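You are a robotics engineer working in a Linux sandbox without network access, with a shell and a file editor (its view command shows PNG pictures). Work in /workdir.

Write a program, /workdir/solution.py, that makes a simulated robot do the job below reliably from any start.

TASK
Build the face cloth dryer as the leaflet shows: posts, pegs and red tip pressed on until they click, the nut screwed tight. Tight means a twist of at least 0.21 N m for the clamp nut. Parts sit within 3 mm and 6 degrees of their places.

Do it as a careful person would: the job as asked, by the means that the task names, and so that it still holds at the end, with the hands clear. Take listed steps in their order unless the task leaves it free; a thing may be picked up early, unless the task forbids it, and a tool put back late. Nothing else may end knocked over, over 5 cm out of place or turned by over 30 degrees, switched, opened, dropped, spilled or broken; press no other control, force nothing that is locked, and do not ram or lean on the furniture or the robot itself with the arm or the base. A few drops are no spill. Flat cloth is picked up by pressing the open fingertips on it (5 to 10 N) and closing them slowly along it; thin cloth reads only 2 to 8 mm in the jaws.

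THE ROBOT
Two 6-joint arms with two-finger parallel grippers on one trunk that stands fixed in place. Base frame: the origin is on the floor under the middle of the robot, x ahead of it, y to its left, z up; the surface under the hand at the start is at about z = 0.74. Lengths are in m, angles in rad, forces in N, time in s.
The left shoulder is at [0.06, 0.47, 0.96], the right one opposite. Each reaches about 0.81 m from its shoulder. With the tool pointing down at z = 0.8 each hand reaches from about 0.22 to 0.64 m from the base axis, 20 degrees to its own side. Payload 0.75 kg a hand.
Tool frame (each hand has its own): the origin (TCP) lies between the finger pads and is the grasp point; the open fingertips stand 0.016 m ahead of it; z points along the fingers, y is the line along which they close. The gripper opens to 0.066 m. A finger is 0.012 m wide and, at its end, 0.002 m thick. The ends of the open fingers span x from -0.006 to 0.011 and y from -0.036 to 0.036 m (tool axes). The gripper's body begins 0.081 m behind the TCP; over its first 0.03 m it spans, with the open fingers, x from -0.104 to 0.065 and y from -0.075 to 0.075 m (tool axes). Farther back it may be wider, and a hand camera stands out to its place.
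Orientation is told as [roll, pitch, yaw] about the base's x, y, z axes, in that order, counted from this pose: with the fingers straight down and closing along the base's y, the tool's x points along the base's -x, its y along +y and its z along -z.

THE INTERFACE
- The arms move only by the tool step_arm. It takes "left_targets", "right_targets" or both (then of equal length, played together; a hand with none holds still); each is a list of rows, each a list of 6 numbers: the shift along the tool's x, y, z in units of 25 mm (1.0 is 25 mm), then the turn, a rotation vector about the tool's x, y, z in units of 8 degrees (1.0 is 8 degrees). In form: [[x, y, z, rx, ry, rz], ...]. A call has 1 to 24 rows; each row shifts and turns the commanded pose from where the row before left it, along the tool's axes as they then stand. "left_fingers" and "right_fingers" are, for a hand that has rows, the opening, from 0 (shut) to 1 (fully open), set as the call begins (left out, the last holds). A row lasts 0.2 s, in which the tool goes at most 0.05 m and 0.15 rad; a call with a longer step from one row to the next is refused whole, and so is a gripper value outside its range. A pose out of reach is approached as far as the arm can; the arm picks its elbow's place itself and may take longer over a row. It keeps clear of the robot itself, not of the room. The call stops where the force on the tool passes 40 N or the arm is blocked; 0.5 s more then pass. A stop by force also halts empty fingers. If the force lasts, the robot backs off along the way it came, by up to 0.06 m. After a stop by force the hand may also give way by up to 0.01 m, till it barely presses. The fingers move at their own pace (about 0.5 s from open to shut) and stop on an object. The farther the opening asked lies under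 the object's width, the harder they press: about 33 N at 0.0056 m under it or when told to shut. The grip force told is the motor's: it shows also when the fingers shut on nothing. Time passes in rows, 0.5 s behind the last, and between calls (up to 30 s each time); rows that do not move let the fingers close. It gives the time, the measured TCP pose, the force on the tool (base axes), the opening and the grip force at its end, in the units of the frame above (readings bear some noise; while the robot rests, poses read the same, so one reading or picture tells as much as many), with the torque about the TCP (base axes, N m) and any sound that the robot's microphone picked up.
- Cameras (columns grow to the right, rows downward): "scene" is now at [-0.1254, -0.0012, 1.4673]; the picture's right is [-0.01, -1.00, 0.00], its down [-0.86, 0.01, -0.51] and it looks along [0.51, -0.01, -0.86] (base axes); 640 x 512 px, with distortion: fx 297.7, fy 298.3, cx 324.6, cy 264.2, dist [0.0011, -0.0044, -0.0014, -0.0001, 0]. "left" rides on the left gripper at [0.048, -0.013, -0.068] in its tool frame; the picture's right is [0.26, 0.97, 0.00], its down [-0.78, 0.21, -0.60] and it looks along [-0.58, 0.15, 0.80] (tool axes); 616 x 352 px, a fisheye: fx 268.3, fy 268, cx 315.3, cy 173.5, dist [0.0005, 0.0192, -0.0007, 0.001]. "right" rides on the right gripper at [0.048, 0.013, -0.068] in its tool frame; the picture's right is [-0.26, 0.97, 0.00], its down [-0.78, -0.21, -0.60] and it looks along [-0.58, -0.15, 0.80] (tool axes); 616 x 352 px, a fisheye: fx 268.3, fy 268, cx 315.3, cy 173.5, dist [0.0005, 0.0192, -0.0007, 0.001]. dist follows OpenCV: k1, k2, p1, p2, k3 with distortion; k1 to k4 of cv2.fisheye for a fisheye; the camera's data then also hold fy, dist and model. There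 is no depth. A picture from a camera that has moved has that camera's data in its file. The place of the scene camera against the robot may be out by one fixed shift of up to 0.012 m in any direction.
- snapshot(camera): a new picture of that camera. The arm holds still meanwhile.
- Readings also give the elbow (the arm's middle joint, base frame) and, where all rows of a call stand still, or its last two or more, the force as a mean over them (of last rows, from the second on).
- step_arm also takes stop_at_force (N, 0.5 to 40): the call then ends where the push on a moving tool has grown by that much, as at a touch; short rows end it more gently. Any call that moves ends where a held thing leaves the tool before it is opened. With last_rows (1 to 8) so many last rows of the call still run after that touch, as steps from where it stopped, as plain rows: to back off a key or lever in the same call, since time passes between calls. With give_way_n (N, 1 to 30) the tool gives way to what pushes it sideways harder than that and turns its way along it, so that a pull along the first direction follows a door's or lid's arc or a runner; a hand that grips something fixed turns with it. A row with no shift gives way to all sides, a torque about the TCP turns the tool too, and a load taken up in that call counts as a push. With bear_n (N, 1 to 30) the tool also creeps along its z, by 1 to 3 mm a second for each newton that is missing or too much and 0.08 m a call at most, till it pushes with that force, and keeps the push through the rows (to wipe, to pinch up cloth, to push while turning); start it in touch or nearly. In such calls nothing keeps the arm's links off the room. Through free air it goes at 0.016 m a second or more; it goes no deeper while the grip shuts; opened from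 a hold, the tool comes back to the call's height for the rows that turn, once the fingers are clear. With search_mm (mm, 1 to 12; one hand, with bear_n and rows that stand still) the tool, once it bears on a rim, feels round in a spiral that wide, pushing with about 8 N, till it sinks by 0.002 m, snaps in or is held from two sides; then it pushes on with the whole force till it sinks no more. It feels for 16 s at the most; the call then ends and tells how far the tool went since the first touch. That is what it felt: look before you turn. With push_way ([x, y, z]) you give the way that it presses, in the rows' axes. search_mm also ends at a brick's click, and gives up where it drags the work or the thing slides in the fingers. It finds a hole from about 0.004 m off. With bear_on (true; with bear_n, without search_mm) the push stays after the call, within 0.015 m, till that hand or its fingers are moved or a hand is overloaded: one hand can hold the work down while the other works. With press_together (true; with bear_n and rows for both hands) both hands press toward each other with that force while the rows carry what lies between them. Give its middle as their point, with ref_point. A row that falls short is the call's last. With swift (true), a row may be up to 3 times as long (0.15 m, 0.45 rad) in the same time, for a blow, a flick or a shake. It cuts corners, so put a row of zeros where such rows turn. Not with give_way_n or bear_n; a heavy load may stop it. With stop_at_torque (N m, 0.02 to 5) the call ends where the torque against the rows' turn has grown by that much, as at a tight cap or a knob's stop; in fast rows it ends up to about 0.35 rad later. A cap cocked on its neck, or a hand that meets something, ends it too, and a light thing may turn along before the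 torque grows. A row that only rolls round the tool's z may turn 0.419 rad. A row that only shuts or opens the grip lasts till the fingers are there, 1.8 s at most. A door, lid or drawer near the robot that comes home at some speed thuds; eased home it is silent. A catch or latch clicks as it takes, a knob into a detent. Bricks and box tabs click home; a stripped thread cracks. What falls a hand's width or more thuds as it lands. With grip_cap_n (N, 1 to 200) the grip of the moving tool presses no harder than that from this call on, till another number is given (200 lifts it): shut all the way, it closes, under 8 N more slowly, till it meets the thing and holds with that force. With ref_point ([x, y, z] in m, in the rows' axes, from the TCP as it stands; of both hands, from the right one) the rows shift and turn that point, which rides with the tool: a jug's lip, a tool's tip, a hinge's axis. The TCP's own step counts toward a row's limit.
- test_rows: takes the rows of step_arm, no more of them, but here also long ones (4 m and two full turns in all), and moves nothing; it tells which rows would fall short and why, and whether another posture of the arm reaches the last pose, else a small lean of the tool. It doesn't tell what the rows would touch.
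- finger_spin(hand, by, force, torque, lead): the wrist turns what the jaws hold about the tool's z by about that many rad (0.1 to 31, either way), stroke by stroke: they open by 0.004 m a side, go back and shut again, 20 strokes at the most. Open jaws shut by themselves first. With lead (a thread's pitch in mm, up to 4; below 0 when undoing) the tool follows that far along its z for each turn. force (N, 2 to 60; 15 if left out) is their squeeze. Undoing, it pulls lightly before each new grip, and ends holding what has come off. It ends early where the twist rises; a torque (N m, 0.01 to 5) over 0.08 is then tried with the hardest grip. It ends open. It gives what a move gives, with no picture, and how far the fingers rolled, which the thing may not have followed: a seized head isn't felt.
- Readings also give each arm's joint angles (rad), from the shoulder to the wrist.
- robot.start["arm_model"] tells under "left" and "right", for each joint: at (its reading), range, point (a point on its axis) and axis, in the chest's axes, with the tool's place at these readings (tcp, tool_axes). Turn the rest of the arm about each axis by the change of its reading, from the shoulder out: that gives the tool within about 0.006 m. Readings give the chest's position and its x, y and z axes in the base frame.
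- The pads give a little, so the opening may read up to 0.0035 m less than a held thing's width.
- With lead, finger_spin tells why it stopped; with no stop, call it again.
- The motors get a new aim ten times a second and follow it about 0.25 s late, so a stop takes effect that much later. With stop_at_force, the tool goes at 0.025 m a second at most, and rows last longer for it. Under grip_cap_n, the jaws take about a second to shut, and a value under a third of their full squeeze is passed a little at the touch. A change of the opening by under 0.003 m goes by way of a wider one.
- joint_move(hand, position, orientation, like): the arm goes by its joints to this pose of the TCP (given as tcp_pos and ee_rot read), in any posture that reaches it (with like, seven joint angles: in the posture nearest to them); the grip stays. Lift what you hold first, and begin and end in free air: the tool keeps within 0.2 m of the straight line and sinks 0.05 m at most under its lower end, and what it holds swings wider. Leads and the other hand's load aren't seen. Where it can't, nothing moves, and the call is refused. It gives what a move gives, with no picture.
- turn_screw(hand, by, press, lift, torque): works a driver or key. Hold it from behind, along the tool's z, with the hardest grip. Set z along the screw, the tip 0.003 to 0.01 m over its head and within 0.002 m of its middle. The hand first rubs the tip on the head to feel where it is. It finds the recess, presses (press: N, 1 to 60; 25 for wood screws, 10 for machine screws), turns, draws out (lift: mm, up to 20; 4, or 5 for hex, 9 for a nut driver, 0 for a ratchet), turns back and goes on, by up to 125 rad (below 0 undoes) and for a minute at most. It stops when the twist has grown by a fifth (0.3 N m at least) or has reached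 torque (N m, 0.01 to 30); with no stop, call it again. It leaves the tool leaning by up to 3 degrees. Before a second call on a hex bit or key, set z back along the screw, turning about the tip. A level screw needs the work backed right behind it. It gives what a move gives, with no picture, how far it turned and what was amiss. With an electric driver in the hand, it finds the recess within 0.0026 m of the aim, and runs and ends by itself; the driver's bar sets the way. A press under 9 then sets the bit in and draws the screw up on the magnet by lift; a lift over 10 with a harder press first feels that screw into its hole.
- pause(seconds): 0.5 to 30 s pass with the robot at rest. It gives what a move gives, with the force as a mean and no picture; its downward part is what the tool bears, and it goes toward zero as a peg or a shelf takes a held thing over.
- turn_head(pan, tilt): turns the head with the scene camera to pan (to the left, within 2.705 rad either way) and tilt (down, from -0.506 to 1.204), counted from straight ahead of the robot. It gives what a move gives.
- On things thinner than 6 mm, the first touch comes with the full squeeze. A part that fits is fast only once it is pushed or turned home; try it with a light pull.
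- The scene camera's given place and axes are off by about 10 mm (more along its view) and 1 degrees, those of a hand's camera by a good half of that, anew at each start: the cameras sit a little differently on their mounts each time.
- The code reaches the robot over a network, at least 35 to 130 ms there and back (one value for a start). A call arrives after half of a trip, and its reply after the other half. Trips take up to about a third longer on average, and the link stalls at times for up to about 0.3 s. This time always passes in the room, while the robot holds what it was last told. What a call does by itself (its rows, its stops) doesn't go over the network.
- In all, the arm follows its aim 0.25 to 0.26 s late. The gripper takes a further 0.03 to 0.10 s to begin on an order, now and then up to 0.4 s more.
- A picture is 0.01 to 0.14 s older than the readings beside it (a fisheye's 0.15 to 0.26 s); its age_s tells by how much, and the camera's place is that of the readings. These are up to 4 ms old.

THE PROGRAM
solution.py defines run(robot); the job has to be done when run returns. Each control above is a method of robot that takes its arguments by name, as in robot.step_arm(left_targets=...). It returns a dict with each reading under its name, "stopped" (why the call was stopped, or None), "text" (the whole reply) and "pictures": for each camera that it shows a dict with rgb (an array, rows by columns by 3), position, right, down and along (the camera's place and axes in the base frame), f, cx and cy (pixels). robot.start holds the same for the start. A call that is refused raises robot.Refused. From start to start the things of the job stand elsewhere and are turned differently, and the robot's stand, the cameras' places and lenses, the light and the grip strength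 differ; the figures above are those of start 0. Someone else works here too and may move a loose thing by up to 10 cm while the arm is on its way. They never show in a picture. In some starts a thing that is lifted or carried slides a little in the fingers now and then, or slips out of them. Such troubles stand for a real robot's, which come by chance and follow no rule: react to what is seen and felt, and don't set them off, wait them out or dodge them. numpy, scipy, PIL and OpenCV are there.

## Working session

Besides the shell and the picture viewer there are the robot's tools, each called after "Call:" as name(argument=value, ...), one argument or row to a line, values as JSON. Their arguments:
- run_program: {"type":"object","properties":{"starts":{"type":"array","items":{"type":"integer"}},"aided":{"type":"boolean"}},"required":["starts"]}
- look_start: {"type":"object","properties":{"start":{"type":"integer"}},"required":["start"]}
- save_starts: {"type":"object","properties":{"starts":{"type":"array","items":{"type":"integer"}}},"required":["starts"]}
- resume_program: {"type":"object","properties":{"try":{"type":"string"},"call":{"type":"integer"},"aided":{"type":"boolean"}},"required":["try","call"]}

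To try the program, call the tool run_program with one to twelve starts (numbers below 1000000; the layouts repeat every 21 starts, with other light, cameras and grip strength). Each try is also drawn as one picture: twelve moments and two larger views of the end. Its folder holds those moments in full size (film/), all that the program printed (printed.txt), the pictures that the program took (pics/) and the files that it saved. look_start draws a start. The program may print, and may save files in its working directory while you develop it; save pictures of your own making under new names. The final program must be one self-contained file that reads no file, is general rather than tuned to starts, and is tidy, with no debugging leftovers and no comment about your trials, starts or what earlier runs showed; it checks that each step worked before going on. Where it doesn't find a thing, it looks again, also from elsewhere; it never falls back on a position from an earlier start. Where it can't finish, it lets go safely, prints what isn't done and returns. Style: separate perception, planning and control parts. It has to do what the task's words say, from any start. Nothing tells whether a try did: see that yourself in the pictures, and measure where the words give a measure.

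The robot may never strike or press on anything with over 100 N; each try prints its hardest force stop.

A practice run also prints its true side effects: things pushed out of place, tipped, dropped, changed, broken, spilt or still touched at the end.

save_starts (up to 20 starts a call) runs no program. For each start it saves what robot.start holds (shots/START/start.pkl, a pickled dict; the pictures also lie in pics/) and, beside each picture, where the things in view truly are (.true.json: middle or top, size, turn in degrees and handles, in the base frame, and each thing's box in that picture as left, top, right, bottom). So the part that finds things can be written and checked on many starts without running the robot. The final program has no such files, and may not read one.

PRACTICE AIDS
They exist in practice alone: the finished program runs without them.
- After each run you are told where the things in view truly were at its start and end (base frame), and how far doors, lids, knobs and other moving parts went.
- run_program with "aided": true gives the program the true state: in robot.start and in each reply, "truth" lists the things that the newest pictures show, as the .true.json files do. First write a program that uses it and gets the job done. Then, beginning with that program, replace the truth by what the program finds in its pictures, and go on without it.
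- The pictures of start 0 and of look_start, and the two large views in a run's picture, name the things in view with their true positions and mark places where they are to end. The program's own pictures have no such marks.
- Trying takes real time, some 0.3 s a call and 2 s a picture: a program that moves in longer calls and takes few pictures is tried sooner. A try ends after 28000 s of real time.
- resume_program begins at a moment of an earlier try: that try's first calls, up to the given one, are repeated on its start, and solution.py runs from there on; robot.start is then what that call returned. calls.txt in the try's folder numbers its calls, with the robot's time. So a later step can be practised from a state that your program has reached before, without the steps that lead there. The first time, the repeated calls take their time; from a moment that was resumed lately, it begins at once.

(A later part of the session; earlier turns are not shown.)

```bash
cd /workdir; cat src/d_vision.py; cat src/j_scout.py
```

```text
# ======================================================================
# Perception: cameras, pictures and the fitting of shapes to their edges
# ======================================================================

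TINTS = ("teal", "yellow", "red")


class Rig:
    """Where a camera truly is. A hand's rig also knows the errors of its arm's readings.

    Its errors: six joint offsets, a shift of the base, and a twist of the camera on its mount.
    """

    HAND_SIGMA = np.r_[np.array([.5, .5, .5, 1., 1.5, 6.]) * DEG, [1 * MM] * 3, [6 * MM] * 3, [1 * DEG] * 3]
    HEAD_SIGMA = np.r_[[1e-7] * 9, [10 * MM] * 3, [1 * DEG] * 3]

    def __init__(self, mount, chain=None):
        self.chain, self.nominal_mount = chain, mount
        self.errors = np.zeros(15)
        self.sigma = self.HAND_SIGMA if chain else self.HEAD_SIGMA
        self.white = np.full(3, 150.0)

    @property
    def mount(self):
        return nudge(self.nominal_mount, self.errors[9:])

    def tool(self, joints_read):
        if not self.chain:
            return np.eye(4)
        return shift(*self.errors[6:9]) @ self.chain.tool(joints_read + self.errors[:6])

    def sensitivity(self, joints_read):
        """How the tool and the camera move with the errors: twists about the base's origin."""
        tool, camera = np.zeros((6, 15)), np.zeros((6, 15))
        T = self.tool(joints_read)
        if self.chain:
            tool[:, :6] = self.chain.jacobian(joints_read + self.errors[:6], -self.errors[6:9])
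            tool[:3, 6:9] = np.eye(3)
        camera[:, 9:] = about_origin((T @ self.mount)[:3, 3]) @ np.kron(np.eye(2), T[:3, :3])
        return tool, tool + camera


def about_origin(point):
    """The matrix that restates a twist about this point as a twist about the origin."""
    M = np.eye(6)
    M[:3, 3:] = np.cross(np.eye(3), point)
    return M


def camera_frame(data):
    u, _, v = np.linalg.svd(np.c_[data["right"], data["down"], data["along"]])
    return frame(u @ v, data["position"])


def ramp(x, zero, one):
    return np.clip((x - zero) / (one - zero), 0, 1)


class Picture:
    """A picture with its lens, its colours, and the parts of the robot that are in the way."""

    def __init__(self, data, rig, joints_read=None, opening=0.0, other_hands=()):
        self.rgb, self.rig, self.joints_read, self.opening = data["rgb"], rig, joints_read, opening
        self.focal = np.array([data["f"], data.get("fy", data["f"])])
        self.middle = np.array([data["cx"], data["cy"]])
        self.warp, self.fisheye = np.array(data["dist"]), data["model"] == "fisheye"
        self.size = np.array(self.rgb.shape[1::-1])
        self.other_hands = list(other_hands)
        self.jitter = np.zeros(6)
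        self.luma_chroma = cv2.cvtColor(self.rgb.astype(np.float32), cv2.COLOR_RGB2YCrCb)
        self.refresh()

    def refresh(self):
        """Redo what depends on the rig: the colour maps and the mask of the hand's own fingers."""
        self._colours, self._nearness = {}, None
        self.in_lens = np.ones(self.rgb.shape[:2], bool)
        if self.fisheye:
            lit = np.argwhere(cv2.blur(self.rgb.max(2), (3, 3)) > 30)[::7, ::-1]
            v, u = np.indices(self.in_lens.shape)
            reach = min(np.linalg.norm(lit - self.middle, axis=1).max(initial=0), 1.15 * self.focal[0]) - 6
            self.in_lens = np.hypot(u - self.middle[0], v - self.middle[1]) < reach
        self.in_lens[:3], self.in_lens[-3:], self.in_lens[:, :3], self.in_lens[:, -3:] = (False,) * 4
        self.clear = self.in_lens & ~self._fingers() if self.rig.chain else self.in_lens

    def _fingers(self):
        mask = np.zeros(self.rgb.shape[:2], np.uint8)
        for side in finger_frames(self.opening):
            for outline in FINGER_SKINS:
                seen = apply(inv(self.rig.mount) @ side, outline)
                pixels = self.pixels(seen[seen[:, 2] > 2 * MM])
                if len(pixels) > 2:
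                    cv2.fillConvexPoly(mask, cv2.convexHull(pixels.round().astype(np.int32)), 1)
        return cv2.dilate(mask, np.ones((7, 7), np.uint8)) > 0

    @property
    def tool(self):
        return nudge(self.rig.tool(self.joints_read), self.jitter)

    @property
    def pose(self):
        return self.tool @ self.rig.mount

    def pixels(self, points):
        """Where points given in the camera's frame show."""
        k = self.warp
        if self.fisheye:
            r = np.maximum(np.hypot(points[:, 0], points[:, 1]), 1e-9)
            angle = np.minimum(np.arctan2(r, points[:, 2]), 1.6)
            a2 = angle * angle
            flat = points[:, :2] * (angle * (1 + a2 * (k[0] + a2 * (k[1] + a2 * (k[2] + a2 * k[3])))) / r)[:, None]
        else:
            x = np.clip(points[:, :2] / np.maximum(points[:, 2:], 1e-6), -2, 2)
            r2, xy = (x * x).sum(1, keepdims=True), x[:, :1] * x[:, 1:]
            flat = x * (1 + r2 * (k[0] + r2 * (k[1] + r2 * k[4]))) + 2 * xy * k[2:4] + (r2 + 2 * x * x) * k[3:1:-1]
        return flat * self.focal + self.middle

    def project(self, points):
        return self.pixels(apply(inv(self.pose), points))

    def lookup(self, image, pixels):
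        at = np.clip(pixels.round().astype(int), 0, self.size - 1)
        return image[at[..., 1], at[..., 0]]

    def colour(self, name):
        """How surely each pixel has this colour, from 0 to 1, against the table's own shade."""
        if name not in self._colours:
            level = (cv2.GaussianBlur(self.rgb.astype(np.float32), (0, 0), 0.6) + 4) / self.rig.white.astype(np.float32)
            red, blue = np.log(level[..., 0] / level[..., 1]), np.log(level[..., 2] / level[..., 1])
            light, plain = level.mean(2), ramp(np.hypot(red, blue), 0.4, 0.25)
            self._colours[name] = {
                "teal": lambda: ramp(red, -0.15, -0.5) * ramp(blue, -0.7, -0.4) * ramp(level[..., 1], 0.08, 0.16),
                "yellow": lambda: ramp(blue + 1.5 * red, -0.15, -0.55) * ramp(red, -0.1, 0.05) * ramp(light, 0.1, 0.2),
                "red": lambda: ramp(red + 0.7 * np.minimum(blue, 0), 0.25, 0.6) * ramp(level[..., 0], 0.15, 0.3),
                "wood": lambda: ramp(red, 0.12, 0.28) * ramp(blue, -0.12, -0.3) * ramp(light, 0.08, 0.16),
                "white": lambda: ramp(red, 0.26, 0.18) * ramp(np.abs(blue), 0.35, 0.25) * np.maximum(
                    ramp(red, 0.02, 0.055) * ramp(light, 0.55, 0.72), ramp(light, 1.25, 1.4)),
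                "dark": lambda: plain * ramp(light, 0.68, 0.52),
                "table": lambda: ramp(np.hypot(2 * red, blue), 0.16, 0.08) * ramp(light, 0.5, 0.65) * ramp(light, 1.4, 1.2),
            }[name]().astype(np.float32)
        return self._colours[name]

    def profiles(self, image, pixels, normals, steps):
        """The image along each normal, at these steps from its pixel."""
        total = 0
        for aside in (-0.8, 0.0, 0.8):
            at = (pixels + aside * normals[:, ::-1] * [1, -1])[:, None] + normals[:, None] * steps[None, :, None]
            at = at.astype(np.float32)
            total = total + cv2.remap(image, at[..., 0], at[..., 1], cv2.INTER_LINEAR, borderMode=cv2.BORDER_REPLICATE)
        return total / 3

    def edge_nearness(self):
        """For eight directions of the normal: 255 on a clear edge of that direction, fading with distance."""
        if self._nearness is not None:
            return self._nearness
        smooth = cv2.GaussianBlur(self.luma_chroma, (0, 0), 0.6)
        du, dv = (cv2.Scharr(smooth, -1, *order, scale=1 / 32) for order in ((1, 0), (0, 1)))
        gain = 150 / self.rig.white.mean() / (smooth[..., 0] + 10)
        squares = np.array([(np.cos(a) * du + np.sin(a) * dv) ** 2 @ [1, 4, 4] * gain for a in np.arange(8) * np.pi / 8], np.float32)
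        most, near = squares.max(0) + 1e-9, np.ones((3, 3), np.uint8)
        crest = ramp(10 * np.sqrt(most), 0.8, 4) * ramp(most / cv2.dilate(most, near), 0.4, 0.9)
        maps = np.where(self.clear, crest * (squares / most) ** 4, 0.3).astype(np.float32)
        for layer in maps:
            for _ in range(9):
                np.maximum(layer, 0.72 * cv2.dilate(layer, near), out=layer)
        self._nearness = (255 * maps).astype(np.uint8)
        return self._nearness

    def find_edges(self, pixels, normals, reach):
        """The distance along each normal to a clear edge near by, and its weight."""
        steps = np.arange(-reach - 1.5, reach + 1.51, 0.5)
        profile = self.profiles(self.luma_chroma, pixels, normals, steps)
        slope, steps = (profile[:, 3:] - profile[:, :-3]) / 1.5, (steps[3:] + steps[:-3]) / 2
        gain = 150 / self.rig.white.mean()
        strength = 10 * np.sqrt(gain * (slope ** 2 @ [1, 4, 4]) / (profile[:, 1:-2, 0] + 10))
        inner = strength[:, 1:-1]
        peak = (inner >= strength[:, :-2]) & (inner > strength[:, 2:])
        score = np.where(peak, np.sqrt(inner) * np.exp(-0.5 * (steps[1:-1] / (0.7 * reach)) ** 2), 0)
        row, best = np.arange(len(pixels)), score.argmax(1) + 1
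        a, b, c = (strength[row, best + i] for i in (-1, 0, 1))
        found = steps[best] + 0.5 * np.clip(0.5 * (a - c) / np.minimum(a - 2 * b + c, -1e-6), -1, 1)
        return found, np.where(score.max(1) > 0, ramp(b, 1.5, 6.5), 0)

    def find_border(self, pixels, normals, reach, inside, outside, known):
        """The distance along each outward normal to where one map gives way to another, and its weight."""
        steps = np.arange(-reach - 3.0, reach + 3.1)
        valid = self.lookup(known, pixels[:, None] + normals[:, None] * steps[None, :, None])
        within, beyond = (self.profiles(image, pixels, normals, steps) * valid for image in (inside, outside))
        within = (within[:, :-6] + within[:, 1:-5] + within[:, 2:-4]) / 3
        beyond = (beyond[:, 4:-2] + beyond[:, 5:-1] + beyond[:, 6:]) / 3
        steps, match = steps[3:-3], within * beyond
        row, best = np.arange(len(pixels)), (match * (1 - 0.5 * np.abs(steps) / reach)).argmax(1)
        return steps[best], ramp(match[row, best], 0.15, 0.6)


class Body:
    """A thing with a shape, a colour and a pose in the base frame."""

    def __init__(self, name, shape, colour=None, pose=None):
        self.name, self.shape, self.colour, self.pose = name, shape, colour, pose

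    def moved(self, pose):
        return Body(self.name, self.shape, self.colour, pose)

    @property
    def middle(self):
        return apply(self.pose, self.shape.middle)


class Edges:
    """The samples of a shape's edges that one picture can show."""

    def __init__(self, picture, shape, pose, blockers=(), outline_only=False, known=None):
        camera = picture.pose
        eye, to_camera = apply(inv(pose), camera[:3, 3]), inv(camera) @ pose
        points, outward, seen, outline = shape.edges_from(eye)
        keep = np.flatnonzero(seen & outline if outline_only else seen)
        local = apply(to_camera, points[keep])
        pixels, depth = picture.pixels(local), np.linalg.norm(local, axis=1)
        along = picture.pixels(local + 1e-4 * shape.tangent[keep] @ to_camera[:3, :3].T) - pixels
        out = picture.pixels(local + 1e-4 * outward[keep] @ to_camera[:3, :3].T) - pixels
        normals = unit(along[:, ::-1] * [1, -1])
        normals *= np.sign((normals * out).sum(1, keepdims=True) + 1e-12)
        good = np.linalg.norm(along, axis=1) > 0.25e-4 * picture.focal[0] / depth
        self.facing = int(good.sum())
        good &= picture.lookup(picture.clear if known is None else known, pixels)
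        if good.any():
            good[good] = ~shape.hides(points[keep[good]], eye)
        world = apply(pose, points[keep])
        for other in blockers:
            if good.any():
                back = inv(other.pose)
                good[good] = ~other.shape.hides(apply(back, world[good]), apply(back, camera[:3, 3]), 0.3 * MM)
        self.index, self.outline = keep[good], outline[keep[good]]
        self.points, self.pixels, self.normals = world[good], pixels[good], normals[good]
        moved = [picture.pixels(local[good] + 1e-5 * axis) for axis in camera[:3, :3]]
        self.motion = (np.stack(moved, 2) - self.pixels[..., None]) / 1e-5
        self.gradient = np.einsum("ij,ijk->ik", self.normals, self.motion)

    def __len__(self):
        return len(self.points)

    def response(self, pivot):
        """How far each sample moves along its normal, in pixels, for a twist about the pivot."""
        return np.c_[self.gradient, np.cross(self.points - pivot, self.gradient)]

    def shares(self, pivot):
        """Weights that add up to 1; samples that tell what few others tell weigh more."""
        effects = self.response(pivot) * np.repeat([2 * MM, 3 * DEG], 3)
        leverage = (effects @ np.linalg.inv(effects.T @ effects + 3 * np.eye(6)) * effects).sum(1)
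        return 0.6 * leverage / leverage.sum() + 0.4 / len(self)


def in_the_way(picture, body, others):
    """Those of the other bodies that may hide some of this one."""
    eye = picture.pose[:3, 3]
    sight = body.middle - eye
    found = []
    for other in list(others) + picture.other_hands:
        if other is not body and other.pose is not None:
            share = np.clip((other.middle - eye) @ sight / (sight @ sight), 0, 1)
            if np.linalg.norm(other.middle - eye - share * sight) < other.shape.radius + share * body.shape.radius:
                found.append(other)
    return found


def spread(millimetres, degrees, axes=np.eye(3)):
    """The covariance of a twist, from its spreads along and about these axes."""
    both = np.kron(np.eye(2), axes)
    sigma = np.r_[np.broadcast_to(millimetres, 3) * MM, np.broadcast_to(degrees, 3) * DEG]
    return both @ np.diag(sigma ** 2) @ both.T


def best_twist(picture, edges, body, doubt, rng):
    """Of the twists about the body's middle that the doubt allows, the one that best matches its edges."""
    motion = np.concatenate([edges.motion, np.cross((edges.points - body.middle)[:, None], edges.motion)], 2)
    direction = np.round(np.arctan2(*edges.normals.T[::-1]) / np.pi * 8).astype(int) % 8
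    worth, stiffness = min(70, 0.7 * len(edges)) * edges.shares(body.middle), np.linalg.inv(doubt)
    tinted = body.colour in TINTS
    tint = 0.3 + 0.7 * ramp(picture.colour(body.colour), 0.1, 0.5) if tinted else None
    inward = (-2 * edges.normals * edges.outline[:, None]).round().astype(int)

    def score(twists):
        at = edges.pixels + (twists @ motion.reshape(-1, 6).T).reshape(len(twists), -1, 2)
        at = np.clip(at + 0.5, 2, picture.size - 3).astype(int)
        match = picture.edge_nearness()[direction, at[..., 1], at[..., 0]] / np.float32(255)
        if tinted:
            match *= tint[at[..., 1] + inward[:, 1], at[..., 0] + inward[:, 0]]
        return match @ worth - 2 * np.sqrt(1 + (twists @ stiffness * twists).sum(1))

    effects = edges.response(body.middle)
    twists = rng.normal(size=(2500, 6)) @ np.linalg.cholesky(doubt).T * rng.uniform(0, 2, (2500, 1))
    scores = score(twists)
    for keep, pixels in ((200, 3), (140, 2.5), (100, 2), (70, 1.5), (50, 1), (35, 1), (25, 0.7), (15, 0.5)):
< truncated lines 296-384 >
...mns, effects, found, weight in terms:
                misfit = (found - effects @ step[columns]) / scale
                weighted = effects.T * (weight / (1 + misfit ** 2) ** 2 / max(0.35 * reach, 0.4) ** 2)
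                self.information[np.ix_(columns, columns)] += weighted @ effects
                pull[columns] += weighted @ found
            step = np.linalg.solve(self.information, pull)
        self._take(step)

    def _take(self, step):
        for body in self.bodies:
            body.pose = nudge(self._centred(body), step[self.columns[id(body)]]) @ shift(*-body.shape.middle)
        for picture in self.loose:
            picture.jitter = picture.jitter + step[self.columns[id(picture)]]
        for rig in self.rigs:
            rig.errors = rig.errors + step[self.columns[id(rig)]]

    def lock_on(self, rng):
        """Match each body in each picture in turn, searching as widely as the earlier matches leave room."""
        self.unmatched = list(product(self.pictures, self.bodies))
        for picture in self.pictures:
            for body in self.bodies:
                self.unmatched.remove((picture, body))
                edges = Edges(picture, body.shape, body.pose, in_the_way(picture, body, self.bodies + self.others))
                if len(edges) < 12:
                    continue
                relative = np.zeros((6, len(self.prior)))
                relative[:, self.columns[id(body)]] = np.eye(6)
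                if picture in self.loose:
                    relative[:, self.columns[id(picture)]] = -about_origin(picture.tool[:3, 3] - body.middle)
                gain = np.linalg.solve(self.information, relative.T)
                doubt = relative @ gain
                twist = best_twist(picture, edges, body, doubt + spread(0.3, 0.3), rng)
                self._take(gain @ np.linalg.solve(doubt, twist))
                self.run((), (2, 1.5))
        return self

    def run(self, by_colour=(), by_edges=(3, 2, 1.5, 1.2)):
        """Steps with these reaches in pixels: first to the borders of colours, then to all edges."""
        for reach in by_colour:
            self._step(reach, True)
        for reach in by_edges:
            self._step(reach, False)
        return self

    def covariance(self, body):
        columns = self.columns[id(body)]
        return np.linalg.inv(self.information)[np.ix_(columns, columns)]


def support(pictures, body, others=()):
    """The share of a body's visible edges that the pictures confirm, and how many were visible."""
    confirmed = visible = 0
    for picture in pictures:
        edges = Edges(picture, body.shape, body.pose, in_the_way(picture, body, others))
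        if len(edges):
            found, weight = picture.find_edges(edges.pixels, edges.normals, 1.5)
            weight = weight * (np.abs(found) < 0.8)
            if body.colour not in (None, "white", "wood"):
                within = picture.lookup(picture.colour(body.colour), edges.pixels - 2 * edges.normals)
                weight = weight * np.where(edges.outline, ramp(within, 0.1, 0.4), 1)
            confirmed, visible = confirmed + weight @ edges.shares(body.middle) * len(edges), visible + len(edges)
    return confirmed / max(visible, 1), visible


# ======================================================================
# Looking: taking pictures where they are needed, and keeping the world up to date
# ======================================================================

def held_doubt(hand):
    """How far a held part may lie from where it is thought to: it can slide on the pads and turn between them."""
    tool = hand.tool
    to_middle = about_origin(apply(tool, FINGERTIP) - hand.load.middle)
    return to_middle @ spread([3, 1, 3], [4, 8, 2.5], tool[:3, :3]) @ to_middle.T


class Scout:
    SURE, PLAIN = 0.45, 0.57

    def __init__(self, link, world, planner, mover, rng):
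        self.link, self.world, self.planner, self.mover, self.rng = link, world, planner, mover, rng
        self.overview = None
        self.lenses = {hand: Picture(link.robot.start["pictures"][hand.name], hand.rig, hand.joints, WIDE_OPEN)
                       for hand in world.hands}

    def _layer(self, height):
        """An obstacle that stands for all that may lie on the table unseen."""
        return Body("unseen", slab_shape(0, 700, 0, 1500, -20, height), pose=self.world.table.pose)

    def _corners(self):
        world = self.world
        return (np.array([world.front_edge - 0.01, world.table.pose[1, 3] + 0.02]),
                np.array([world.rack.middle[0] + 0.27, world.board.middle[1] + 0.3]))

    def survey(self):
        """Find the boards, learn the errors of both arms and their cameras, and find every part."""
        world = self.world
        for hand in world.hands:
            self.mover.travel(hand, hand.rest, WIDE_OPEN, [self._layer(150)], may_send_away=False)
        self.overview = self._find_furniture()
        pictures = self._tour(*self._corners(), 16)
        self._calibrate(pictures, self.overview)
        self._find(pictures, *self._corners())
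        every = [body for body in world.things(world.leaflet) if body.colour]
        Fit(pictures, {body: spread(3, 5) if isinstance(body, Part) else spread([3, 3, 0.3], [0.1, 0.1, 1]) for body in every},
            world.things(*every), rigs=[hand.rig for hand in world.hands]).run((), (2, 1.5, 1.2))
        if self.missing():
            self._search(*self._corners(), 12)

    def _find_furniture(self):
        world = self.world
        for pan, tilt in ((-0.1, 0.95), (-0.1, 0.8), (0.1, 1.05)):
            self.link.call("turn_head", pan=pan, tilt=tilt)
            picture = self.link.scene_picture()
            balance_white(picture.rig, [picture], world.height)
            boards = self._boards_in(picture)
            if not boards:
                continue
            world.board.pose, world.rack.pose = (board.pose for board in boards)
            world.leaflet.pose = find_leaflet(picture, world.leaflet.shape, world.height, world.rack.pose)
            corner = self._table_corner([picture])
            if corner is not None and world.leaflet.pose is not None:
                world.set_table(corner @ shift(y=15 * MM))
                self._expect_posts()
                return picture
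        raise Trouble("the table and its two boards are not to be seen")

    def _boards_in(self, picture):
        """Copies of the board and of the rack, placed where the picture shows them; none if it does not."""
        world = self.world
        boards = [body.moved(middle @ shift(*-body.shape.middle[:2]))
                  for body, middle in zip((world.board, world.rack), find_boards(picture, world.height) or ())]
        if boards:
            Fit([picture], {body: spread([12, 12, 0.5], [0.1, 0.1, 2]) for body in boards}, steady=True).run((8, 5, 3), (2, 1.5))
        return boards

    def _table_corner(self, pictures):
        """The frame at the table's near right corner, or None."""
        x, y, z = *self.world.rack.pose[:2, 3], self.world.height
        front = find_table_edge(pictures, shift(x - 0.08, y, z), (-0.3, 0.6))
        side = find_table_edge(pictures, frame(rz(np.pi / 2), (x, y - 0.42, z)), (-0.4, 0.04))
        return None if front is None or side is None else front @ shift(y=apply(inv(front), side[:3, 3])[1])

    def _expect_posts(self):
        for name, y in (("short post", 0.0), ("threaded post", -60 * MM)):
            self.world.parts[name][0].pose = self.world.board.pose @ frame(rz(np.pi / 2), (0, y, 0))

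    def _tour(self, low, high, count):
        """Pictures of a stretch of the table, from the hands that hold nothing."""
        world, unseen = self.world, [self._layer(55)]
        hands = [hand for hand in world.hands if not hand.load]
        cells = grid([*low, world.height], [*high, world.height], max(np.max(high - low) / 45, 0.01)).reshape(-1, 3)
        pictures = []
        for hand, postures in self.planner.survey_views(hands, self.lenses, cells, count, world.obstacles() + unseen).items():
            for q in postures:
                try:
                    self.mover.make_room(hand, [q])
                    self.mover.travel(hand, q, WIDE_OPEN, unseen)
                    pictures.append(self.link.picture(hand))
                except Trouble as trouble:
                    print("a view is left out:", trouble)
            if postures:
                self.mover.rest(hand)
        return pictures

    def _calibrate(self, pictures, overview):
        """Fit the rigs to the fingers and the boards, then the other fixed things to the pictures."""
        world, rigs = self.world, [hand.rig for hand in self.world.hands]
        for rig in rigs:
            own = [picture for picture in pictures if picture.rig is rig]
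            balance_white(rig, own, world.height)
            Fit(own[:4], {}, rigs=[rig], steady=True).run((40, 25, 15, 8), (4, 3, 2))
            for picture in own:
                picture.refresh()
            balance_white(rig, own, world.height)
        boards = {body: spread([15, 15, 0.3], [0.1, 0.1, 2]) for body in (world.board, world.rack)}
        Fit(pictures, boards, rigs=rigs).run((50, 35, 20, 12, 8, 5), (4, 3, 2, 1.5, 1.2))
        Fit(pictures, {world.leaflet: spread([20, 20, 0.5], [0.1, 0.1, 3])}, steady=True).run((25, 15, 8, 4), (3, 2))
        Fit([overview], {body: spread(0.1, 0.01) for body in boards}, rigs=[overview.rig], steady=True).run((12, 8, 5, 3), (2, 1.5))
        corner = self._table_corner(pictures + [overview])
        if corner is not None:
            world.set_table(corner)
        self._expect_posts()
        for name in ("short post", "threaded post"):
            post = world.parts[name][0]
            Fit(best_pictures(pictures, post, 5), {post: spread([1.5, 1.5, 0.7], [1, 1, 2])}, world.things(post)).run()
        for lens in self.lenses.values():
            lens.refresh()

    def _find(self, pictures, low, high):
        """Look for all parts that have no known place."""
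        world = self.world
        finder = Finder(pictures, world.things(), world.height, self.rng)
        for name in ("foot", "dish", "hub", "cover", "coupler", "red tip", "nut", "peg", "arm"):
            missing = [part for part in world.parts[name] if part.pose is None]
            if missing:
                near = np.maximum(low, [world.front_edge + 0.01, -9]) if missing[0].colour == "dark" else low
                finder.find(missing, near, high, upright=missing[0].kind.stands)

    def missing(self):
        return [part for parts in self.world.parts.values() for part in parts if part.pose is None]

    def _search(self, low, high, count):
        """Look for the missing parts on a stretch of the table, from new viewpoints."""
        low, high = np.maximum(low, self._corners()[0]), np.minimum(high, self._corners()[1])
        if (high > low).all():
            note(" search", [part.name for part in self.missing()], low, high)
            self._find(self._tour(low, high, count), low, high)

    def _follow_boards(self):
        """If someone has moved a board, measure it anew, with all that lay on it."""
        world = self.world
        for hand in world.hands:
            self.mover.rest(hand)
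        picture = self.link.scene_picture(self.overview.rig)
        for board, seen in zip((world.board, world.rack), self._boards_in(picture)):
            change, others = seen.pose @ inv(board.pose), world.built()
            corners = apply(board.pose, board.shape.corners[-1])
            note(" board", board.name, np.abs(apply(change, corners) - corners).max(), support([picture], seen, others), support([picture], board, others))
            if np.abs(apply(change, corners) - corners).max() < 12 * MM or (
                    support([picture], seen, others)[0] < support([picture], board, others)[0] + 0.1):
                continue
            lying = world.loose(*(hand.load for hand in world.hands))
            riders = [part for part in lying if ground_at(part.middle[None], [board], 0.0)[0]]
            for body in [board] + riders:
                body.pose = change @ body.pose
            low, high = board.middle[:2] - 0.22, board.middle[:2] + 0.22
            pictures = self._tour(np.maximum(low, self._corners()[0]), high, 10)
            Fit(pictures, {board: spread([8, 8, 0.3], [0.1, 0.1, 1.5])}, steady=True).run((20, 12, 8, 5), (3, 2, 1.5, 1.2))
            for part in riders:
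                part.pose = board.pose @ inv(seen.pose) @ part.pose
            for part in lying:
                if part.colour and (np.abs(part.middle - board.middle) < 0.21).all():
                    part.pose = None
            self._find(pictures, np.maximum(low, self._corners()[0]), high)

    def search_missing(self, wanted):
        """Look for parts that were just lost, first near by; and all over the table if none of the wanted name is at hand."""
        world = self.world
        lost = [part for part in self.missing() if part.last_seen is not None]
        if lost or not any(hand.load for hand in world.hands):
            self._follow_boards()
        for part in lost:
            if part.pose is None:
                self._search(part.last_seen[:2] - 0.14, part.last_seen[:2] + 0.14, 5)
            part.last_seen = None
        spare = [part for part in world.parts[wanted] if part.pose is not None and not part.parent]
        if not spare or world.foot.pose is None or any(part.pose is None for part in lost):
            self._search(*self._corners(), 12)

    def measure(self, pictures, doubts, anchor=0, reconsider=False):
        """Fit bodies to the pictures, exactly so in one picture's frame; tell how well each is confirmed."""
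        world = self.world
        Fit(pictures, doubts, world.things(*doubts), anchor=pictures[anchor], jitter=7).lock_on(self.rng).run((), (1.5, 1.2, 1.2))
        for body in doubts:
            if reconsider and body.shape.spine is not None and not body.parent:
                Judge(pictures, body, world.things()).reconsider(body)
        return [support(pictures, body, world.things(body))[0] for body in doubts]

    def watch(self, hand, points, acting, postures):
        """Bring a hand to where it sees these points, clear of the acting hand in all those postures."""
        world = self.world
        sweep = [body for q in postures for body in acting.bodies(q)]
        blockers = acting.bodies(postures[0]) + [body for body in world.things(acting.load) if body.middle[2] > 0.8]
        eye = (acting.rig.tool(postures[0]) @ acting.rig.mount)[:3, 3]
        q = self.planner.best_view(hand, points, blockers, world.obstacles() + sweep, (10, 55), [eye])
        try:
            if q is not None:
                self.mover.travel(hand, q, WIDE_OPEN, may_send_away=False)
        except Trouble:
            return False
        return q is not None
```

```bash
cd /workdir; cat src/c_shapes.py src/g_parts.py
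```

```text
# ======================================================================
# Shapes of the parts, of their trays and of the gripper (in mm)
# ======================================================================

def foot_shape(thick=8.7, dome=12, boss=14.87, hole=14.15):
    s = Shape(1.5, symmetry=6)
    s.cylinder(boss, dome, 36, 0.3)
    s.opening(hexagon(hole), 36)
    s.solid([[*p, z] for radius, z in ((85, 0), (85, thick), (22, dome)) for p in regular(28, radius)])
    s.spacing = 4
    s.cylinder(85, 0, thick, 0.5, filled=False)
    return s.done()


def dish_shape():
    s = Shape(2, symmetry=0)
    s.cylinder(20.2, 5.6, 18)
    s.circle(15.5, 18, 1, hole=True)
    s.spacing = 4
    s.circle(66.5, 0, -1)
    s.circle(70, 18, 1)
    s.circle(67, 18, 1, hole=True)
    s.solid([[*p, z] for p in regular(28, 66.5) for z in (0, 5.6)])
    ring = regular(20, 1.0)
    for a, b in zip(ring, np.roll(ring, -1, 0)):
        s.solid([[*(p * r), z] for p in (a, b) for r, z in ((64.5, 0), (66.5, 0), (67.9, 18), (70, 18))])
    return s.done()


def coupler_shape(flange=4.8, body=13.5, hole=13.4, low=12.3):
    s = Shape(1.2, symmetry=6)
    s.cylinder(18, 0, flange, 0.4)
    s.cylinder(body, flange, 38, 0.4)
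    s.opening(hexagon(hole), 38)
    s.opening(hexagon(low), 0, -1)
    return s.done()


def hub_shape(face=20, boss=14, hole=14.3, out=28, long=11.25, wide=10.2):
    s = Shape(1.5, symmetry=6)
    s.cylinder(boss, face, 36)
    s.opening(hexagon(hole), 36)
    for k in range(6):
        s.opening(rectangle(out - long / 2, out + long / 2, -wide / 2, wide / 2), face, at=frame(rz(k * np.pi / 3)))
    s.spacing = 2.5
    s.cylinder(42, 0, face)
    return s.done()


def cover_shape(disc=2.7, cap=18.3, hole=4.5):
    s = Shape(1.5, symmetry=0)
    s.cylinder(cap, disc, 16)
    s.circle(hole, 16, 1, hole=True)
    s.spacing = 2.5
    s.cylinder(40, 0, disc)
    return s.done()


def nut_shape(r=15.5, h=13.2, hole=4.2, collar=9.75, under=3.6, sink=4.8):
    s = Shape(1.2, symmetry=0)
    s.cylinder(r, under, h)
    s.cylinder(collar, 0, under, rims=(-1,))
    s.circle(hole, h, 1, hole=True)
    s.circle(sink, 0, -1, hole=True)
    return s.done()


def tip_shape(r=8.5, h=15.4, f=0.2, sink=4.7):
    s = Shape(1.0, symmetry=0)
    s.cylinder(r, 0, h, f)
    s.circle(sink, 0, -1, hole=True)
    return s.done()


def arm_shape(h=9.7, w=8.6, tw=9.75, tl=10.85, td=15.9, pr=3.3, ph=10.9, px=94.4, end=99.8, start=5.2, f=0.2, c=1.0, t=1.0, pf=0.7):
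    s = Shape(1.2, spine=frame(ry(np.pi / 2), np.array([end - start, 0, h]) / 2 * MM))
    s.spigot(lambda inset: rectangle(inset - tl / 2, tl / 2 - inset, inset - tw / 2, tw / 2 - inset), 0, -td, c, t)
    s.cylinder(pr, h, h + ph, pf, rims=(1,), at=shift(px))
    s.spacing = 2.5
    s.prism(rectangle(-start, end, -w / 2, w / 2), 0, h, f)
    return s.done()


def peg_shape(xb=15.9, top=27.9, L=63.6, w=10.3, jo=4.5, ji=0.2, to=7.8, ti=5.1, mi=2.0, mo=6.15, ch=13.7, r=7.5, f=0.1, sink=3.9):
    s = Shape(1.3, spine=shift(xb * MM, 0, (top - L / 2) * MM))
    s.cylinder(r, 0, ch, f)
    s.circle(sink, 0, -1, hole=True)
    s.block(6, xb - 4, -3, 3, 2, ch - 2)
    s.spacing = 1.8
    for side in (1, -1):
        sections = ((top - L, ji, jo), (top - L / 2, mi, mo), (top, ti, to))
        s.loft([(z, rectangle(*sorted([side * a, side * b]), -w / 2, w / 2)) for z, a, b in sections], at=shift(xb))
    return s.done()


def short_post_shape(lb=22, lt=16, ab=14, at=12, body=19, c=1.5, t=1.5, L=133):
    s = Shape(1.5, symmetry=6)
    s.spigot(lambda inset: hexagon(ab - 2 * inset), lb, 0, c, t)
    s.spigot(lambda inset: hexagon(at - 2 * inset), L - lt, L, c, t)
    s.spacing = 2.5
    s.prism(hexagon(body), lb, L - lt)
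    return s.done()


def threaded_post_shape(lb=16, ab=13, zh=91.6, zt=126, af=14, r=3.9, body=19, c=1.4, t=1.4, L=162):
    s = Shape(1.5, symmetry=6)
    s.spigot(lambda inset: hexagon(ab - 2 * inset), lb, 0, c, t)
    s.spigot(lambda inset: hexagon(af - 2 * inset), zh, zt, c, t)
    s.cylinder(r, zt, L, 1, rims=(1,))
    s.spacing = 2.5
    s.prism(hexagon(body), lb, zh)
    return s.done()


def rack_shape():
    s = Shape(3)
    for k in range(6):
        for y in (0, -186):
            s.prism(rectangle(-9.85, 9.85, -9.85, 9.85), 0, 15, at=shift(52 * k, y))
            s.opening(rectangle(-5.7, 5.7, -5.7, 5.7), 15, at=shift(52 * k, y))
        s.prism(rectangle(-7.8, 7.8, -2.8, 2.8), 0, 15, at=shift(52 * k, -85))
    s.spacing = 5
    s.prism(rectangle(-29, 288, -243.8, 23.9), -8, 0)
    return s.done()


def board_shape(x0=114, x1=205, y0=234.3, y1=34.8, half=11.8, high=15):
    s = Shape(3)
    for y in (0, -60):
        s.prism(rectangle(-half, half, -half, half), 0, high, at=shift(0, y))
    s.spacing = 5
    s.prism(rectangle(-x0, x1, -y0, y1), -8, 0)
    return s.done()


def leaflet_shape(half=210.5, high=260, ridge=148, deep=175):
    """A card folded like a tent, with the middle of its front's lower edge at the origin."""
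    s = Shape(6)
    s.prism(np.array([[0, 0], [deep, 0], [ridge, high]]), -half, half, at=frame(rx(np.pi / 2)))
    return s.done()


def slab_shape(*bounds):
    s = Shape(10)
    s.prism(rectangle(*bounds[:4]), *bounds[4:])
    return s.done()


def palm_shape():
    """All of the gripper behind the fingers: rail, camera, body and motor."""
    s = Shape(10)
    s.prism(rectangle(-30, 22, -77, 77), -100, -73)
    s.block(20, 62, -23, 23, -93, -68)
    s.block(-40, 30, -32, 32, -200, -100)
    s.block(-115, -36, -24, 24, -142, -95)
    return s.done()


def finger_shape(zt=16.6, a0=-1.6, a1=8.3, a2=0.07, a3=1.4, d0=-19.2, d1=17.6, d2=5, d3=22.8):
    """The finger on the tool's +y side, with its tip's inner face at y = 0."""
    s = Shape(1.0)
    s.loft([(-31, rectangle(d0, d1, d2, d3)), (zt, rectangle(a0, a1, a2, a3))], rims=(1,))
    s.solid([[x, y, z] for z, xs, ys in ((-31, (-19.3, 17), (5, 22.8)), (-55, (-28, 20), (7, 29)),
                                         (-73, (-25, 20), (5, 32))) for x in xs for y in ys])
    bump = np.vstack([regular(12, 10.0) + [19, -48], [[17, -30]]])
    s.solid([[x, y, z] for x, z in bump for y in (6, 23 if z > -35 else 27.5)])
    return s.done()


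FINGER = finger_shape()
FINGER_SKINS = FINGER.skins(3 * MM)
PALM = palm_shape()
LINK = slab_shape(-40, 40, -40, 40, -30, 330)


def finger_frames(opening):
    return shift(y=opening / 2), shift(y=-opening / 2) @ np.diag([1.0, -1, 1, 1])


# ======================================================================
# Planning: the parts, how they are held and where they go
# ======================================================================

def pinch(centre, closing, width, tilts, depths, lever=0.0, along=None):
    """Grasps that close on a spot, with the tool tilted about the closing line from pointing down.

    Depths tell how far the fingertips reach past the spot, in mm. The lever tells, in mm, how far a
    push along the joint's axis passes the grip; it is None where the grip is unfit for joining.
    """
    down = along if along is not None else -EZ if abs(closing[2]) < 0.5 else EX
    grasps = []
    for tilt, depth, flip in product(tilts, depths, (1, -1)):
        z, y = rot(np.multiply(closing, tilt * DEG)) @ down, np.multiply(closing, flip)
        pose = frame(np.c_[np.cross(y, z), y, z], np.multiply(centre, MM)) @ shift(*(EZ * depth * MM - FINGERTIP))
        flaw = np.inf if lever is None else lever / 30 + 0.25 * (1 + z[2])
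        grasps.append((pose, width * MM, 0.5 * ramp(depth, 5, 0) ** 2, flaw))
    return grasps


def round_pinch(height, width, depths, turns=1):
    return [grasp for k in range(turns) for grasp in
            pinch((0, 0, height), rz(k * np.pi / 3 / turns) @ EY, width, (0, 10, 20, 30, 40, 50, 60), depths)]


ALL_ROUND = range(0, 360, 15)


def leaning_pinch(centre, closing, along, width, height):
    """Weak grasps on the edges of a bar, for when the tool has to lean across it."""
    grasps = []
    for lean in np.array([-22, -12, 12, 22]) * DEG:
        across = width * np.cos(lean) + height * abs(np.sin(lean))
        grasps += [(pose, wide, 0.5 + 2 * abs(lean), flaw) for pose, wide, _, flaw in
                   pinch(centre, rot(along * lean) @ closing, across, ALL_ROUND, (0,), lever=None, along=along)]
    return grasps


def arm_grasps():
    grasps = pinch((1, 0, 5), EY, 8.6, ALL_ROUND, (1, 3.5), lever=1)
    for x in (18, 32, 46, 60, 74, 84):
        grasps += pinch((x, 0, 5), EY, 8.6, ALL_ROUND, (1, 3.5), lever=None)
        grasps += pinch((x, 0, 5), EZ, 9.9, ALL_ROUND, (1, 3), lever=x if x < 40 else None)
    grasps += pinch((0, 0, -8), EY, 9.6, ALL_ROUND, (1, 3.5), lever=None) + pinch((0, 0, -9), EX, 11.1, ALL_ROUND, (1, 3.5), lever=None)
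    grasps += pinch((94.4, 0, 16.5), EX, 6.6, ALL_ROUND, (0.5, 2.5), lever=None)
    return grasps + [grasp for x in (20, 48, 76) for grasp in leaning_pinch((x, 0, 5), EZ, EX, 9.9, 8.6)]


def peg_grasps():
    grasps = pinch((0, 0, 8), EY, 14.9, ALL_ROUND, (1, 4), lever=0) + pinch((7.6, 0, 8), EX, 30.3, ALL_ROUND, (1, 4), lever=3)
    for z, thick in ((-27, 9.8), (-16, 11)):
        grasps += pinch((16, 0, z), EX, thick, ALL_ROUND, (1, 4), lever=None)
        grasps += pinch((16, 0, z), EY, 10.4, ALL_ROUND, (1, 4), lever=None)
    grasps += pinch((16, 0, 22), EX, 15, ALL_ROUND, (1, 4), lever=None) + pinch((-1, 0, 6.85), EZ, 13.7, ALL_ROUND, (1, 3), lever=None)
    return grasps + leaning_pinch((16, 0, -18), EX, EZ, 11, 10.3)


def nut_grasps():
    """Only grips along the wrist's axis can turn it."""
    aslant = [(*grasp[:3], np.inf) for grasp in round_pinch(8.5, 31, (1.5, 4))]
    return aslant + [(pose @ shift(FINGERTIP[0]), *rest) for pose, *rest in pinch((0, 0, 8.5), EY, 31, (0,), (5,))]


def post_grasps(heights):
    return [grasp for z in heights for grasp in pinch((0, 0, z), EX, 19, range(0, 105, 15), (7,), lever=z / 15)]


class Kind:
    """A sort of part. It meets its counterpart at `entry` over its seat and is clear of it at `clear`."""

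    GAP = 4.5 * MM

    def __init__(self, shape, colour, grasps, entry=0.0, clear=None, clicks=False, stands=True, spare=20):
        self.shape, self.colour, self.clicks, self.stands = shape, colour, clicks, stands
        self.entry, self.clear = entry * MM, (clear or entry) * MM
        self.lift = self.clear + spare * MM
        self.cloud = Cloud(np.vstack(shape.skins(max(2.5 * MM, shape.radius / 14))), 0.0)
        poses, widths, weakness, flaws = (np.array(column) for column in zip(*grasps))
        fits = self._fits(poses, widths)
        self.grips, self.widths, self.weakness, self.flaws = poses[fits], widths[fits], weakness[fits], flaws[fits]
        self.partners = {}

    def _fits(self, poses, widths):
        """Whether the fingers can come round the part to each pose and close to that width."""
        itself = [Body("", self.shape, pose=np.eye(4))]
        fits = gripper_room(poses, widths + 2 * MM, itself) > -0.5 * MM
        for back in (0, 0.012, 0.03):
            fits[fits] = gripper_room(poses[fits] @ shift(z=-back), widths[fits] + 2 * self.GAP, itself) > 2 * MM
        return fits

    @cached_property
    def approaches(self):
        """The ways to take the part from the table: tool frames, widths, costs and the grips that they end in.

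        Beside the grips themselves, the fingers may straddle a bar askew: it swings into line as they close.
        """
        ways = [(self.grips, self.widths, self.weakness, np.arange(len(self.grips)))]
        if self.shape.spine is not None:
            tips, steep = apply_each(self.grips, FINGERTIP), np.abs(self.grips[:, 1, 2])
            on_spine = apply(inv(self.shape.spine), tips)
            across = np.abs(self.grips[:, :3, 1] @ self.shape.spine[:3, 2]) < 0.1
            plain = (np.linalg.norm(on_spine[:, :2], axis=1) < 2 * MM) & across & (steep > 0.6) & (steep < 0.9)
            for angle in np.array([-50, -25, 25, 50]) * DEG:
                left = np.flatnonzero(plain)
                for width in np.arange(16, 50, 3) * MM:
                    poses = np.array([shift(*tips[i]) @ frame(ry(angle), ry(angle) @ -tips[i]) @ self.grips[i] for i in left]).reshape(-1, 4, 4)
                    fits = self._fits(poses, np.full(len(left), width))
                    ways.append((poses[fits], np.full(fits.sum(), width), self.weakness[left[fits]] + 0.5 + abs(angle), left[fits]))
                    left = left[~fits]
        return [np.concatenate(column) for column in zip(*ways)]

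    def flaw_of(self, grip):
        """The flaw of the listed grip that is most like this one."""
        grips = (self.shape.copies[:, None] @ self.grips).reshape(-1, 4, 4)
        apart = np.linalg.norm(apply_each(grips, FINGERTIP) - apply(grip, FINGERTIP), axis=1) / 0.03
        return self.flaws[np.argmin(apart + np.linalg.norm(grips[:, :3, :3] - grip[:3, :3], axis=(1, 2))) % len(self.grips)]


class Part(Body):
    def __init__(self, name, kind):
        super().__init__(name, kind.shape, kind.colour)
        self.kind = kind
        self.parent = self.seat = self.last_seen = self.fault = None
        self.failures = self.doubts = 0

    def lose(self):
        self.last_seen, self.pose, self.parent = self.middle, None, None


def make_parts():
    """The parts by name."""
    kinds = {
        "foot": Kind(foot_shape(), "dark", round_pinch(24, 29.2, (8,), 4)),
        "dish": Kind(dish_shape(), "teal", round_pinch(13, 40.6, (2, 4.5)), 24),
        "short post": Kind(short_post_shape(), None, post_grasps((50, 75, 100)), 22, clicks=True, stands=False),
        "coupler": Kind(coupler_shape(), "teal", round_pinch(22, 26.8, (7,), 4), 16, clicks=True),
        "threaded post": Kind(threaded_post_shape(), None, post_grasps((40, 62, 84)), 16, clicks=True, stands=False),
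        "hub": Kind(hub_shape(), "white", round_pinch(29, 28, (3, 6), 4), 34.4, 70.4),
        "arm": Kind(arm_shape(), "teal", arm_grasps(), 15.9, stands=False),
        "cover": Kind(cover_shape(), "white", round_pinch(10, 36.4, (2.5, 5)), 26.5, 40),
        "nut": Kind(nut_shape(), "dark", nut_grasps(), 24, spare=13),
        "red tip": Kind(tip_shape(), "red", round_pinch(9, 17, (2, 5)), 10, clicks=True),
        "peg": Kind(peg_shape(), "yellow", peg_grasps(), 10.9, clicks=True, stands=False),
    }
    return {name: [Part(name, kind) for _ in range(6 if name in ("arm", "peg") else 1)] for name, kind in kinds.items()}


# The leaflet's steps: each part, the part that it goes on, and its seats there.
STEPS = [
    ("dish", "foot", [shift(z=12 * MM)]),
    ("short post", "foot", [shift(z=14 * MM)]),
    ("coupler", "short post", [shift(z=117 * MM)]),
    ("threaded post", "coupler", [shift(z=22 * MM)]),
    ("hub", "threaded post", [shift(z=91.6 * MM)]),
    ("arm", "hub", [frame(rz(k * np.pi / 3)) @ shift(28 * MM, 0, 20 * MM) for k in range(6)]),
    ("cover", "threaded post", [shift(z=122 * MM)]),
    ("nut", "threaded post", [shift(z=138 * MM)]),
    ("red tip", "threaded post", [shift(z=152 * MM)]),
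    ("peg", "arm", [shift(94.4 * MM, 0, 9.7 * MM)]),
]
```

```bash
cd /workdir; awk -F'[][ ]' '$2>=600 && $2<=765' runs/025_start4/notes.txt | cut -c1-200 | head -120
```

```text
[600 964s 99c]   look nut 0.76 [ 0.6  0.3 -0.7  1.6  0.4  1.3]
[605 970s 99c]   grip nut right miss [-1.3  0.6 -0. ] width 30.9/31.0
[614 988s 100c]   joint [0.66 0.77] [-0.   0.8  0.4 -0.3  0.5  0.4] [ 0.6 -0.1 -1.2 -0.2 -0.4  0.4] astray [ 1.5 -1.3 36.9  0.3  0.6 -0.1]
[617 989s 100c]   joint [0.69 0.84] [-0.3 -0.   0.3 -0.2  0.3  0.1] [ 0.3  0.8 -0.4 -0.1 -0.1 -0.3] astray [-0.9 -1.7 29.2  0.   0.2  0.4]
[618 991s 100c]   hover   [-0.3  0.6 26.6  0.3  0.   0.1]
[619 992s 100c]   touch   [ 0.7  0.3 19.7  0.1  0.2  0.1]
[620 995s 100c]   push  4 [ 0.4 -0.  14.7 -0.2  0.6  0.3]
[621 998s 100c]   push  4 [ 0.2  0.7  9.3  0.4 -0.4  0.2]
[622 1001s 100c]   push  4 [ 0.5  0.5  9.1  0.8 -0.8  0.2]
[623 1004s 100c]   push  8 [-0.1 -0.2  8.8  0.7 -0.8  0.1]
[626 1008s 100c]   STROKE 0 None 2.313394952944906 [  1.8  -0.2   8.2   3.3   0.4 -96.6] [0.19, -0.17, 0.06]
[631 1014s 100c]   joint [0.62 0.65] [-1.6 -1.5  1.9 -1.9 -0.2  0. ] [ 0.7  0.4 -0.2 -0.1 -0.2 -1.7] astray [  0.   -1.2  10.3   1.7  -0.6 -94.9]
[636 1020s 100c]   regrip [-0.9 -0.2  0.2 -0.8 -0.4  0.1] 31.3
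[638 1022s 100c]   STROKE 1 None -2.8866416704857802 [ -0.5  -1.5  10.4   1.8  -0.5 -94.9] [-0.19, 0.02, -0.02]
[643 1025s 101c]   joint [0.68 0.58] [-0.  -0.1 -1.3 -1.7 -0.2  0. ] [ 0.8  0.2  0.7 -0.  -0.1  0.4] astray [ -1.2  -1.8   8.3   0.1  -1.5 -95.2]
[645 1028s 101c]   regrip [-0.2 -0.3  0.1 -0.   0.1 -0.1] 31.3
[647 1031s 101c]   STROKE 2 None -2.881219169908964 [ -1.6  -2.2   8.3   0.1  -1.5 -95.4] [-0.14, 0.0, -0.01]
[652 1034s 101c]   joint [0.66 0.82] [ 0.5  0.2 -0.  -0.5  0.5  0.1] [-0.2 -1.   1.1  0.2  0.1  1.6] astray [ -0.9  -0.6   7.2  -0.7  -1.3 -96.9]
[656 1039s 101c]   regrip [ 0.1 -0.3 -2.4  0.2  0.3  0.1] 31.5
[658 1041s 101c]   STROKE 3 None -2.8816448940916484 [ -1.1  -0.8   7.1  -0.6  -1.3 -96.9] [-0.14, 0.16, 0.07]
[663 1044s 101c]   joint [0.66 0.81] [ 0.1  0.4  0.2 -0.1 -0.3  0.1] [-0.5 -0.2 -0.1  0.1 -0.1 -0.6] astray [ -0.2  -0.4   7.3  -0.7  -1.6 -96.2]
[668 1050s 101c]   regrip [0.6 0.4 2.1 0.5 0.1 0. ] 31.5
[670 1052s 101c]   STROKE 4 None -2.8809262437632244 [ -0.5  -0.6   7.3  -0.7  -1.6 -96.2] [-0.18, 0.12, -0.03]
[675 1055s 101c]   joint [0.74 0.79] [ 0.2  0.2 -0.1 -0.6  0.2  0. ] [-0.   0.3  0.1  0.  -0.  -0. ] astray [ -0.3  -0.6   7.2  -1.5  -1.7 -96.2]
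[679 1060s 101c]   regrip [ 1.5  1.2 -0.2  0.3 -0.2  0.1] 31.6
[681 1062s 101c]   STROKE 5 None -2.882485465138986 [ -1.4  -1.2   7.   -1.4  -1.6 -96.1] [-0.23, 0.0, -0.03]
[686 1066s 102c]   joint [0.67 0.82] [ 0.8  0.9  0.  -0.6  0.1  0. ] [ 0.7  0.7 -0.1  0.2 -0.1 -0.1] astray [ -0.9  -0.6   7.1  -2.3  -1.9 -96. ]
[690 1070s 102c]   regrip [ 0.3  0.4  0.1 -0.1  0.3  0. ] 31.5
[692 1072s 102c]   STROKE 6 None -2.8834649783435524 [ -1.3  -0.7   7.1  -2.3  -1.9 -96. ] [0.16, -0.21, -0.03]
[697 1076s 102c]   joint [0.67 0.85] [ 0.3  0.1 -0.1 -0.4 -0.2 -0. ] [ 0.4  0.4 -0.3  0.2 -0.2  0.2] astray [ -1.   -0.5   7.2  -2.8  -2.3 -96.2]
[702 1082s 102c]   regrip [-0.3  0.1  0.4  0.2  0.3 -0. ] 31.3
[704 1084s 102c]   STROKE 7 None -2.8825937377580018 [ -1.6  -0.7   7.2  -2.7  -2.3 -96.2] [-0.02, -0.14, -0.02]
[709 1087s 102c]   joint [0.7  0.67] [ 0.9 -0.9  0.8  0.2  0.  -0. ] [ 0.4 -0.5  0.9  0.  -0.3 -0.4] astray [ -0.3  -1.    7.   -2.5  -1.8 -95.8]
[712 1091s 102c]   regrip [ 0.4 -0.4 -3.3 -0.2  0.1 -0. ] 31.3
[714 1093s 102c]   STROKE 8 None -2.8827010732768694 [ -0.5  -1.2   7.   -2.3  -1.8 -95.8] [-0.11, 0.2, 0.01]
[719 1096s 102c]   joint [0.69 0.78] [-0.2  1.2 -0.1 -0.   0.5 -0. ] [-0.2  0.9 -0.2  0.1  0.2  0.3] astray [ -0.9  -0.7   7.2  -2.5  -1.5 -96.1]
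[722 1101s 102c]   regrip [ 0.1 -0.6  2.9  0.3  0.1  0. ] 31.3
[724 1103s 102c]   STROKE 9 None -2.8822063924711854 [ -1.1  -0.7   7.2  -2.5  -1.5 -96.1] [0.11, -0.08, -0.04]
[729 1106s 103c]   joint [0.66 0.8 ] [-0.3 -0.1 -0.6 -0.3 -0.4 -0. ] [ 0.1  0.  -0.8  0.2 -0.2  0. ] astray [ -0.8  -0.6   7.4  -2.8  -1.9 -96.3]
[733 1111s 103c]   regrip [-0.1 -0.5  1.2  0.5  0.  -0. ] 31.4
[735 1113s 103c]   STROKE 10 None -2.882538016752491 [ -0.7  -0.5   7.3  -2.7  -1.8 -96.3] [-0.03, -0.09, -0.05]
[740 1116s 103c]   joint [0.67 0.81] [ 0.3  0.   0.1  0.5 -0.3  0.1] [ 0.6  0.4  0.4  0.  -0.1 -0.3] astray [ -1.3  -0.9   7.   -2.2  -1.9 -95.9]
[745 1122s 103c]   regrip [ 0.9 -0.6  1.1  0.2 -0.3 -0. ] 31.5
[747 1124s 103c]   STROKE 11 None -2.8821922136470635 [ -1.9  -1.1   6.8  -2.2  -1.9 -95.9] [0.02, -0.04, -0.01]
[752 1128s 103c]   joint [0.68 0.73] [ 0.8  0.9 -0.  -0.3 -0.1 -0.1] [-0.1 -0.3 -0.1  0.1 -0.1  0.5] astray [ -0.9  -0.4   6.9  -2.7  -2.2 -96.5]
[756 1132s 103c]   regrip [ 0.5  0.2 -0.9  0.3  0.   0.1] 31.7
[758 1135s 103c]       step_arm ['heard: pop']
[758 1135s 103c] CHECK trouble758
[758 1135s 103c] !! trying again: the nut does not come tight
[761 1143s 107c] CHECK trouble761
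[761 1143s 107c] !! trying again: there is no free way for the right arm
[761 1143s 110c] CHECK trouble761
[761 1143s 110c] !! trying again: there is no free way for the right arm
[761 1143s 122c] !! trying again: there is no free way for the right arm
[761 1143s 125c] CHECK trouble761
[761 1143s 125c] !! trying again: there is no free way for the right arm
[761 1143s 128c] CHECK trouble761
[761 1143s 128c] !! trying again: there is no free way for the right arm
[761 1143s 140c] !! trying again: there is no free way for the right arm
[761 1143s 143c] CHECK trouble761
[761 1143s 143c] !! trying again: there is no free way for the right arm
[761 1143s 147c] CHECK trouble761
[761 1143s 147c] !! trying again: there is no free way for the right arm
[761 1143s 158c] !! trying again: there is no free way for the right arm
[761 1143s 161c] CHECK trouble761
[761 1143s 161c] !! trying again: there is no free way for the right arm
[761 1143s 165c] CHECK trouble761
[761 1143s 165c] !! trying again: there is no free way for the right arm
[761 1143s 168c] Traceback (most recent call last):
```

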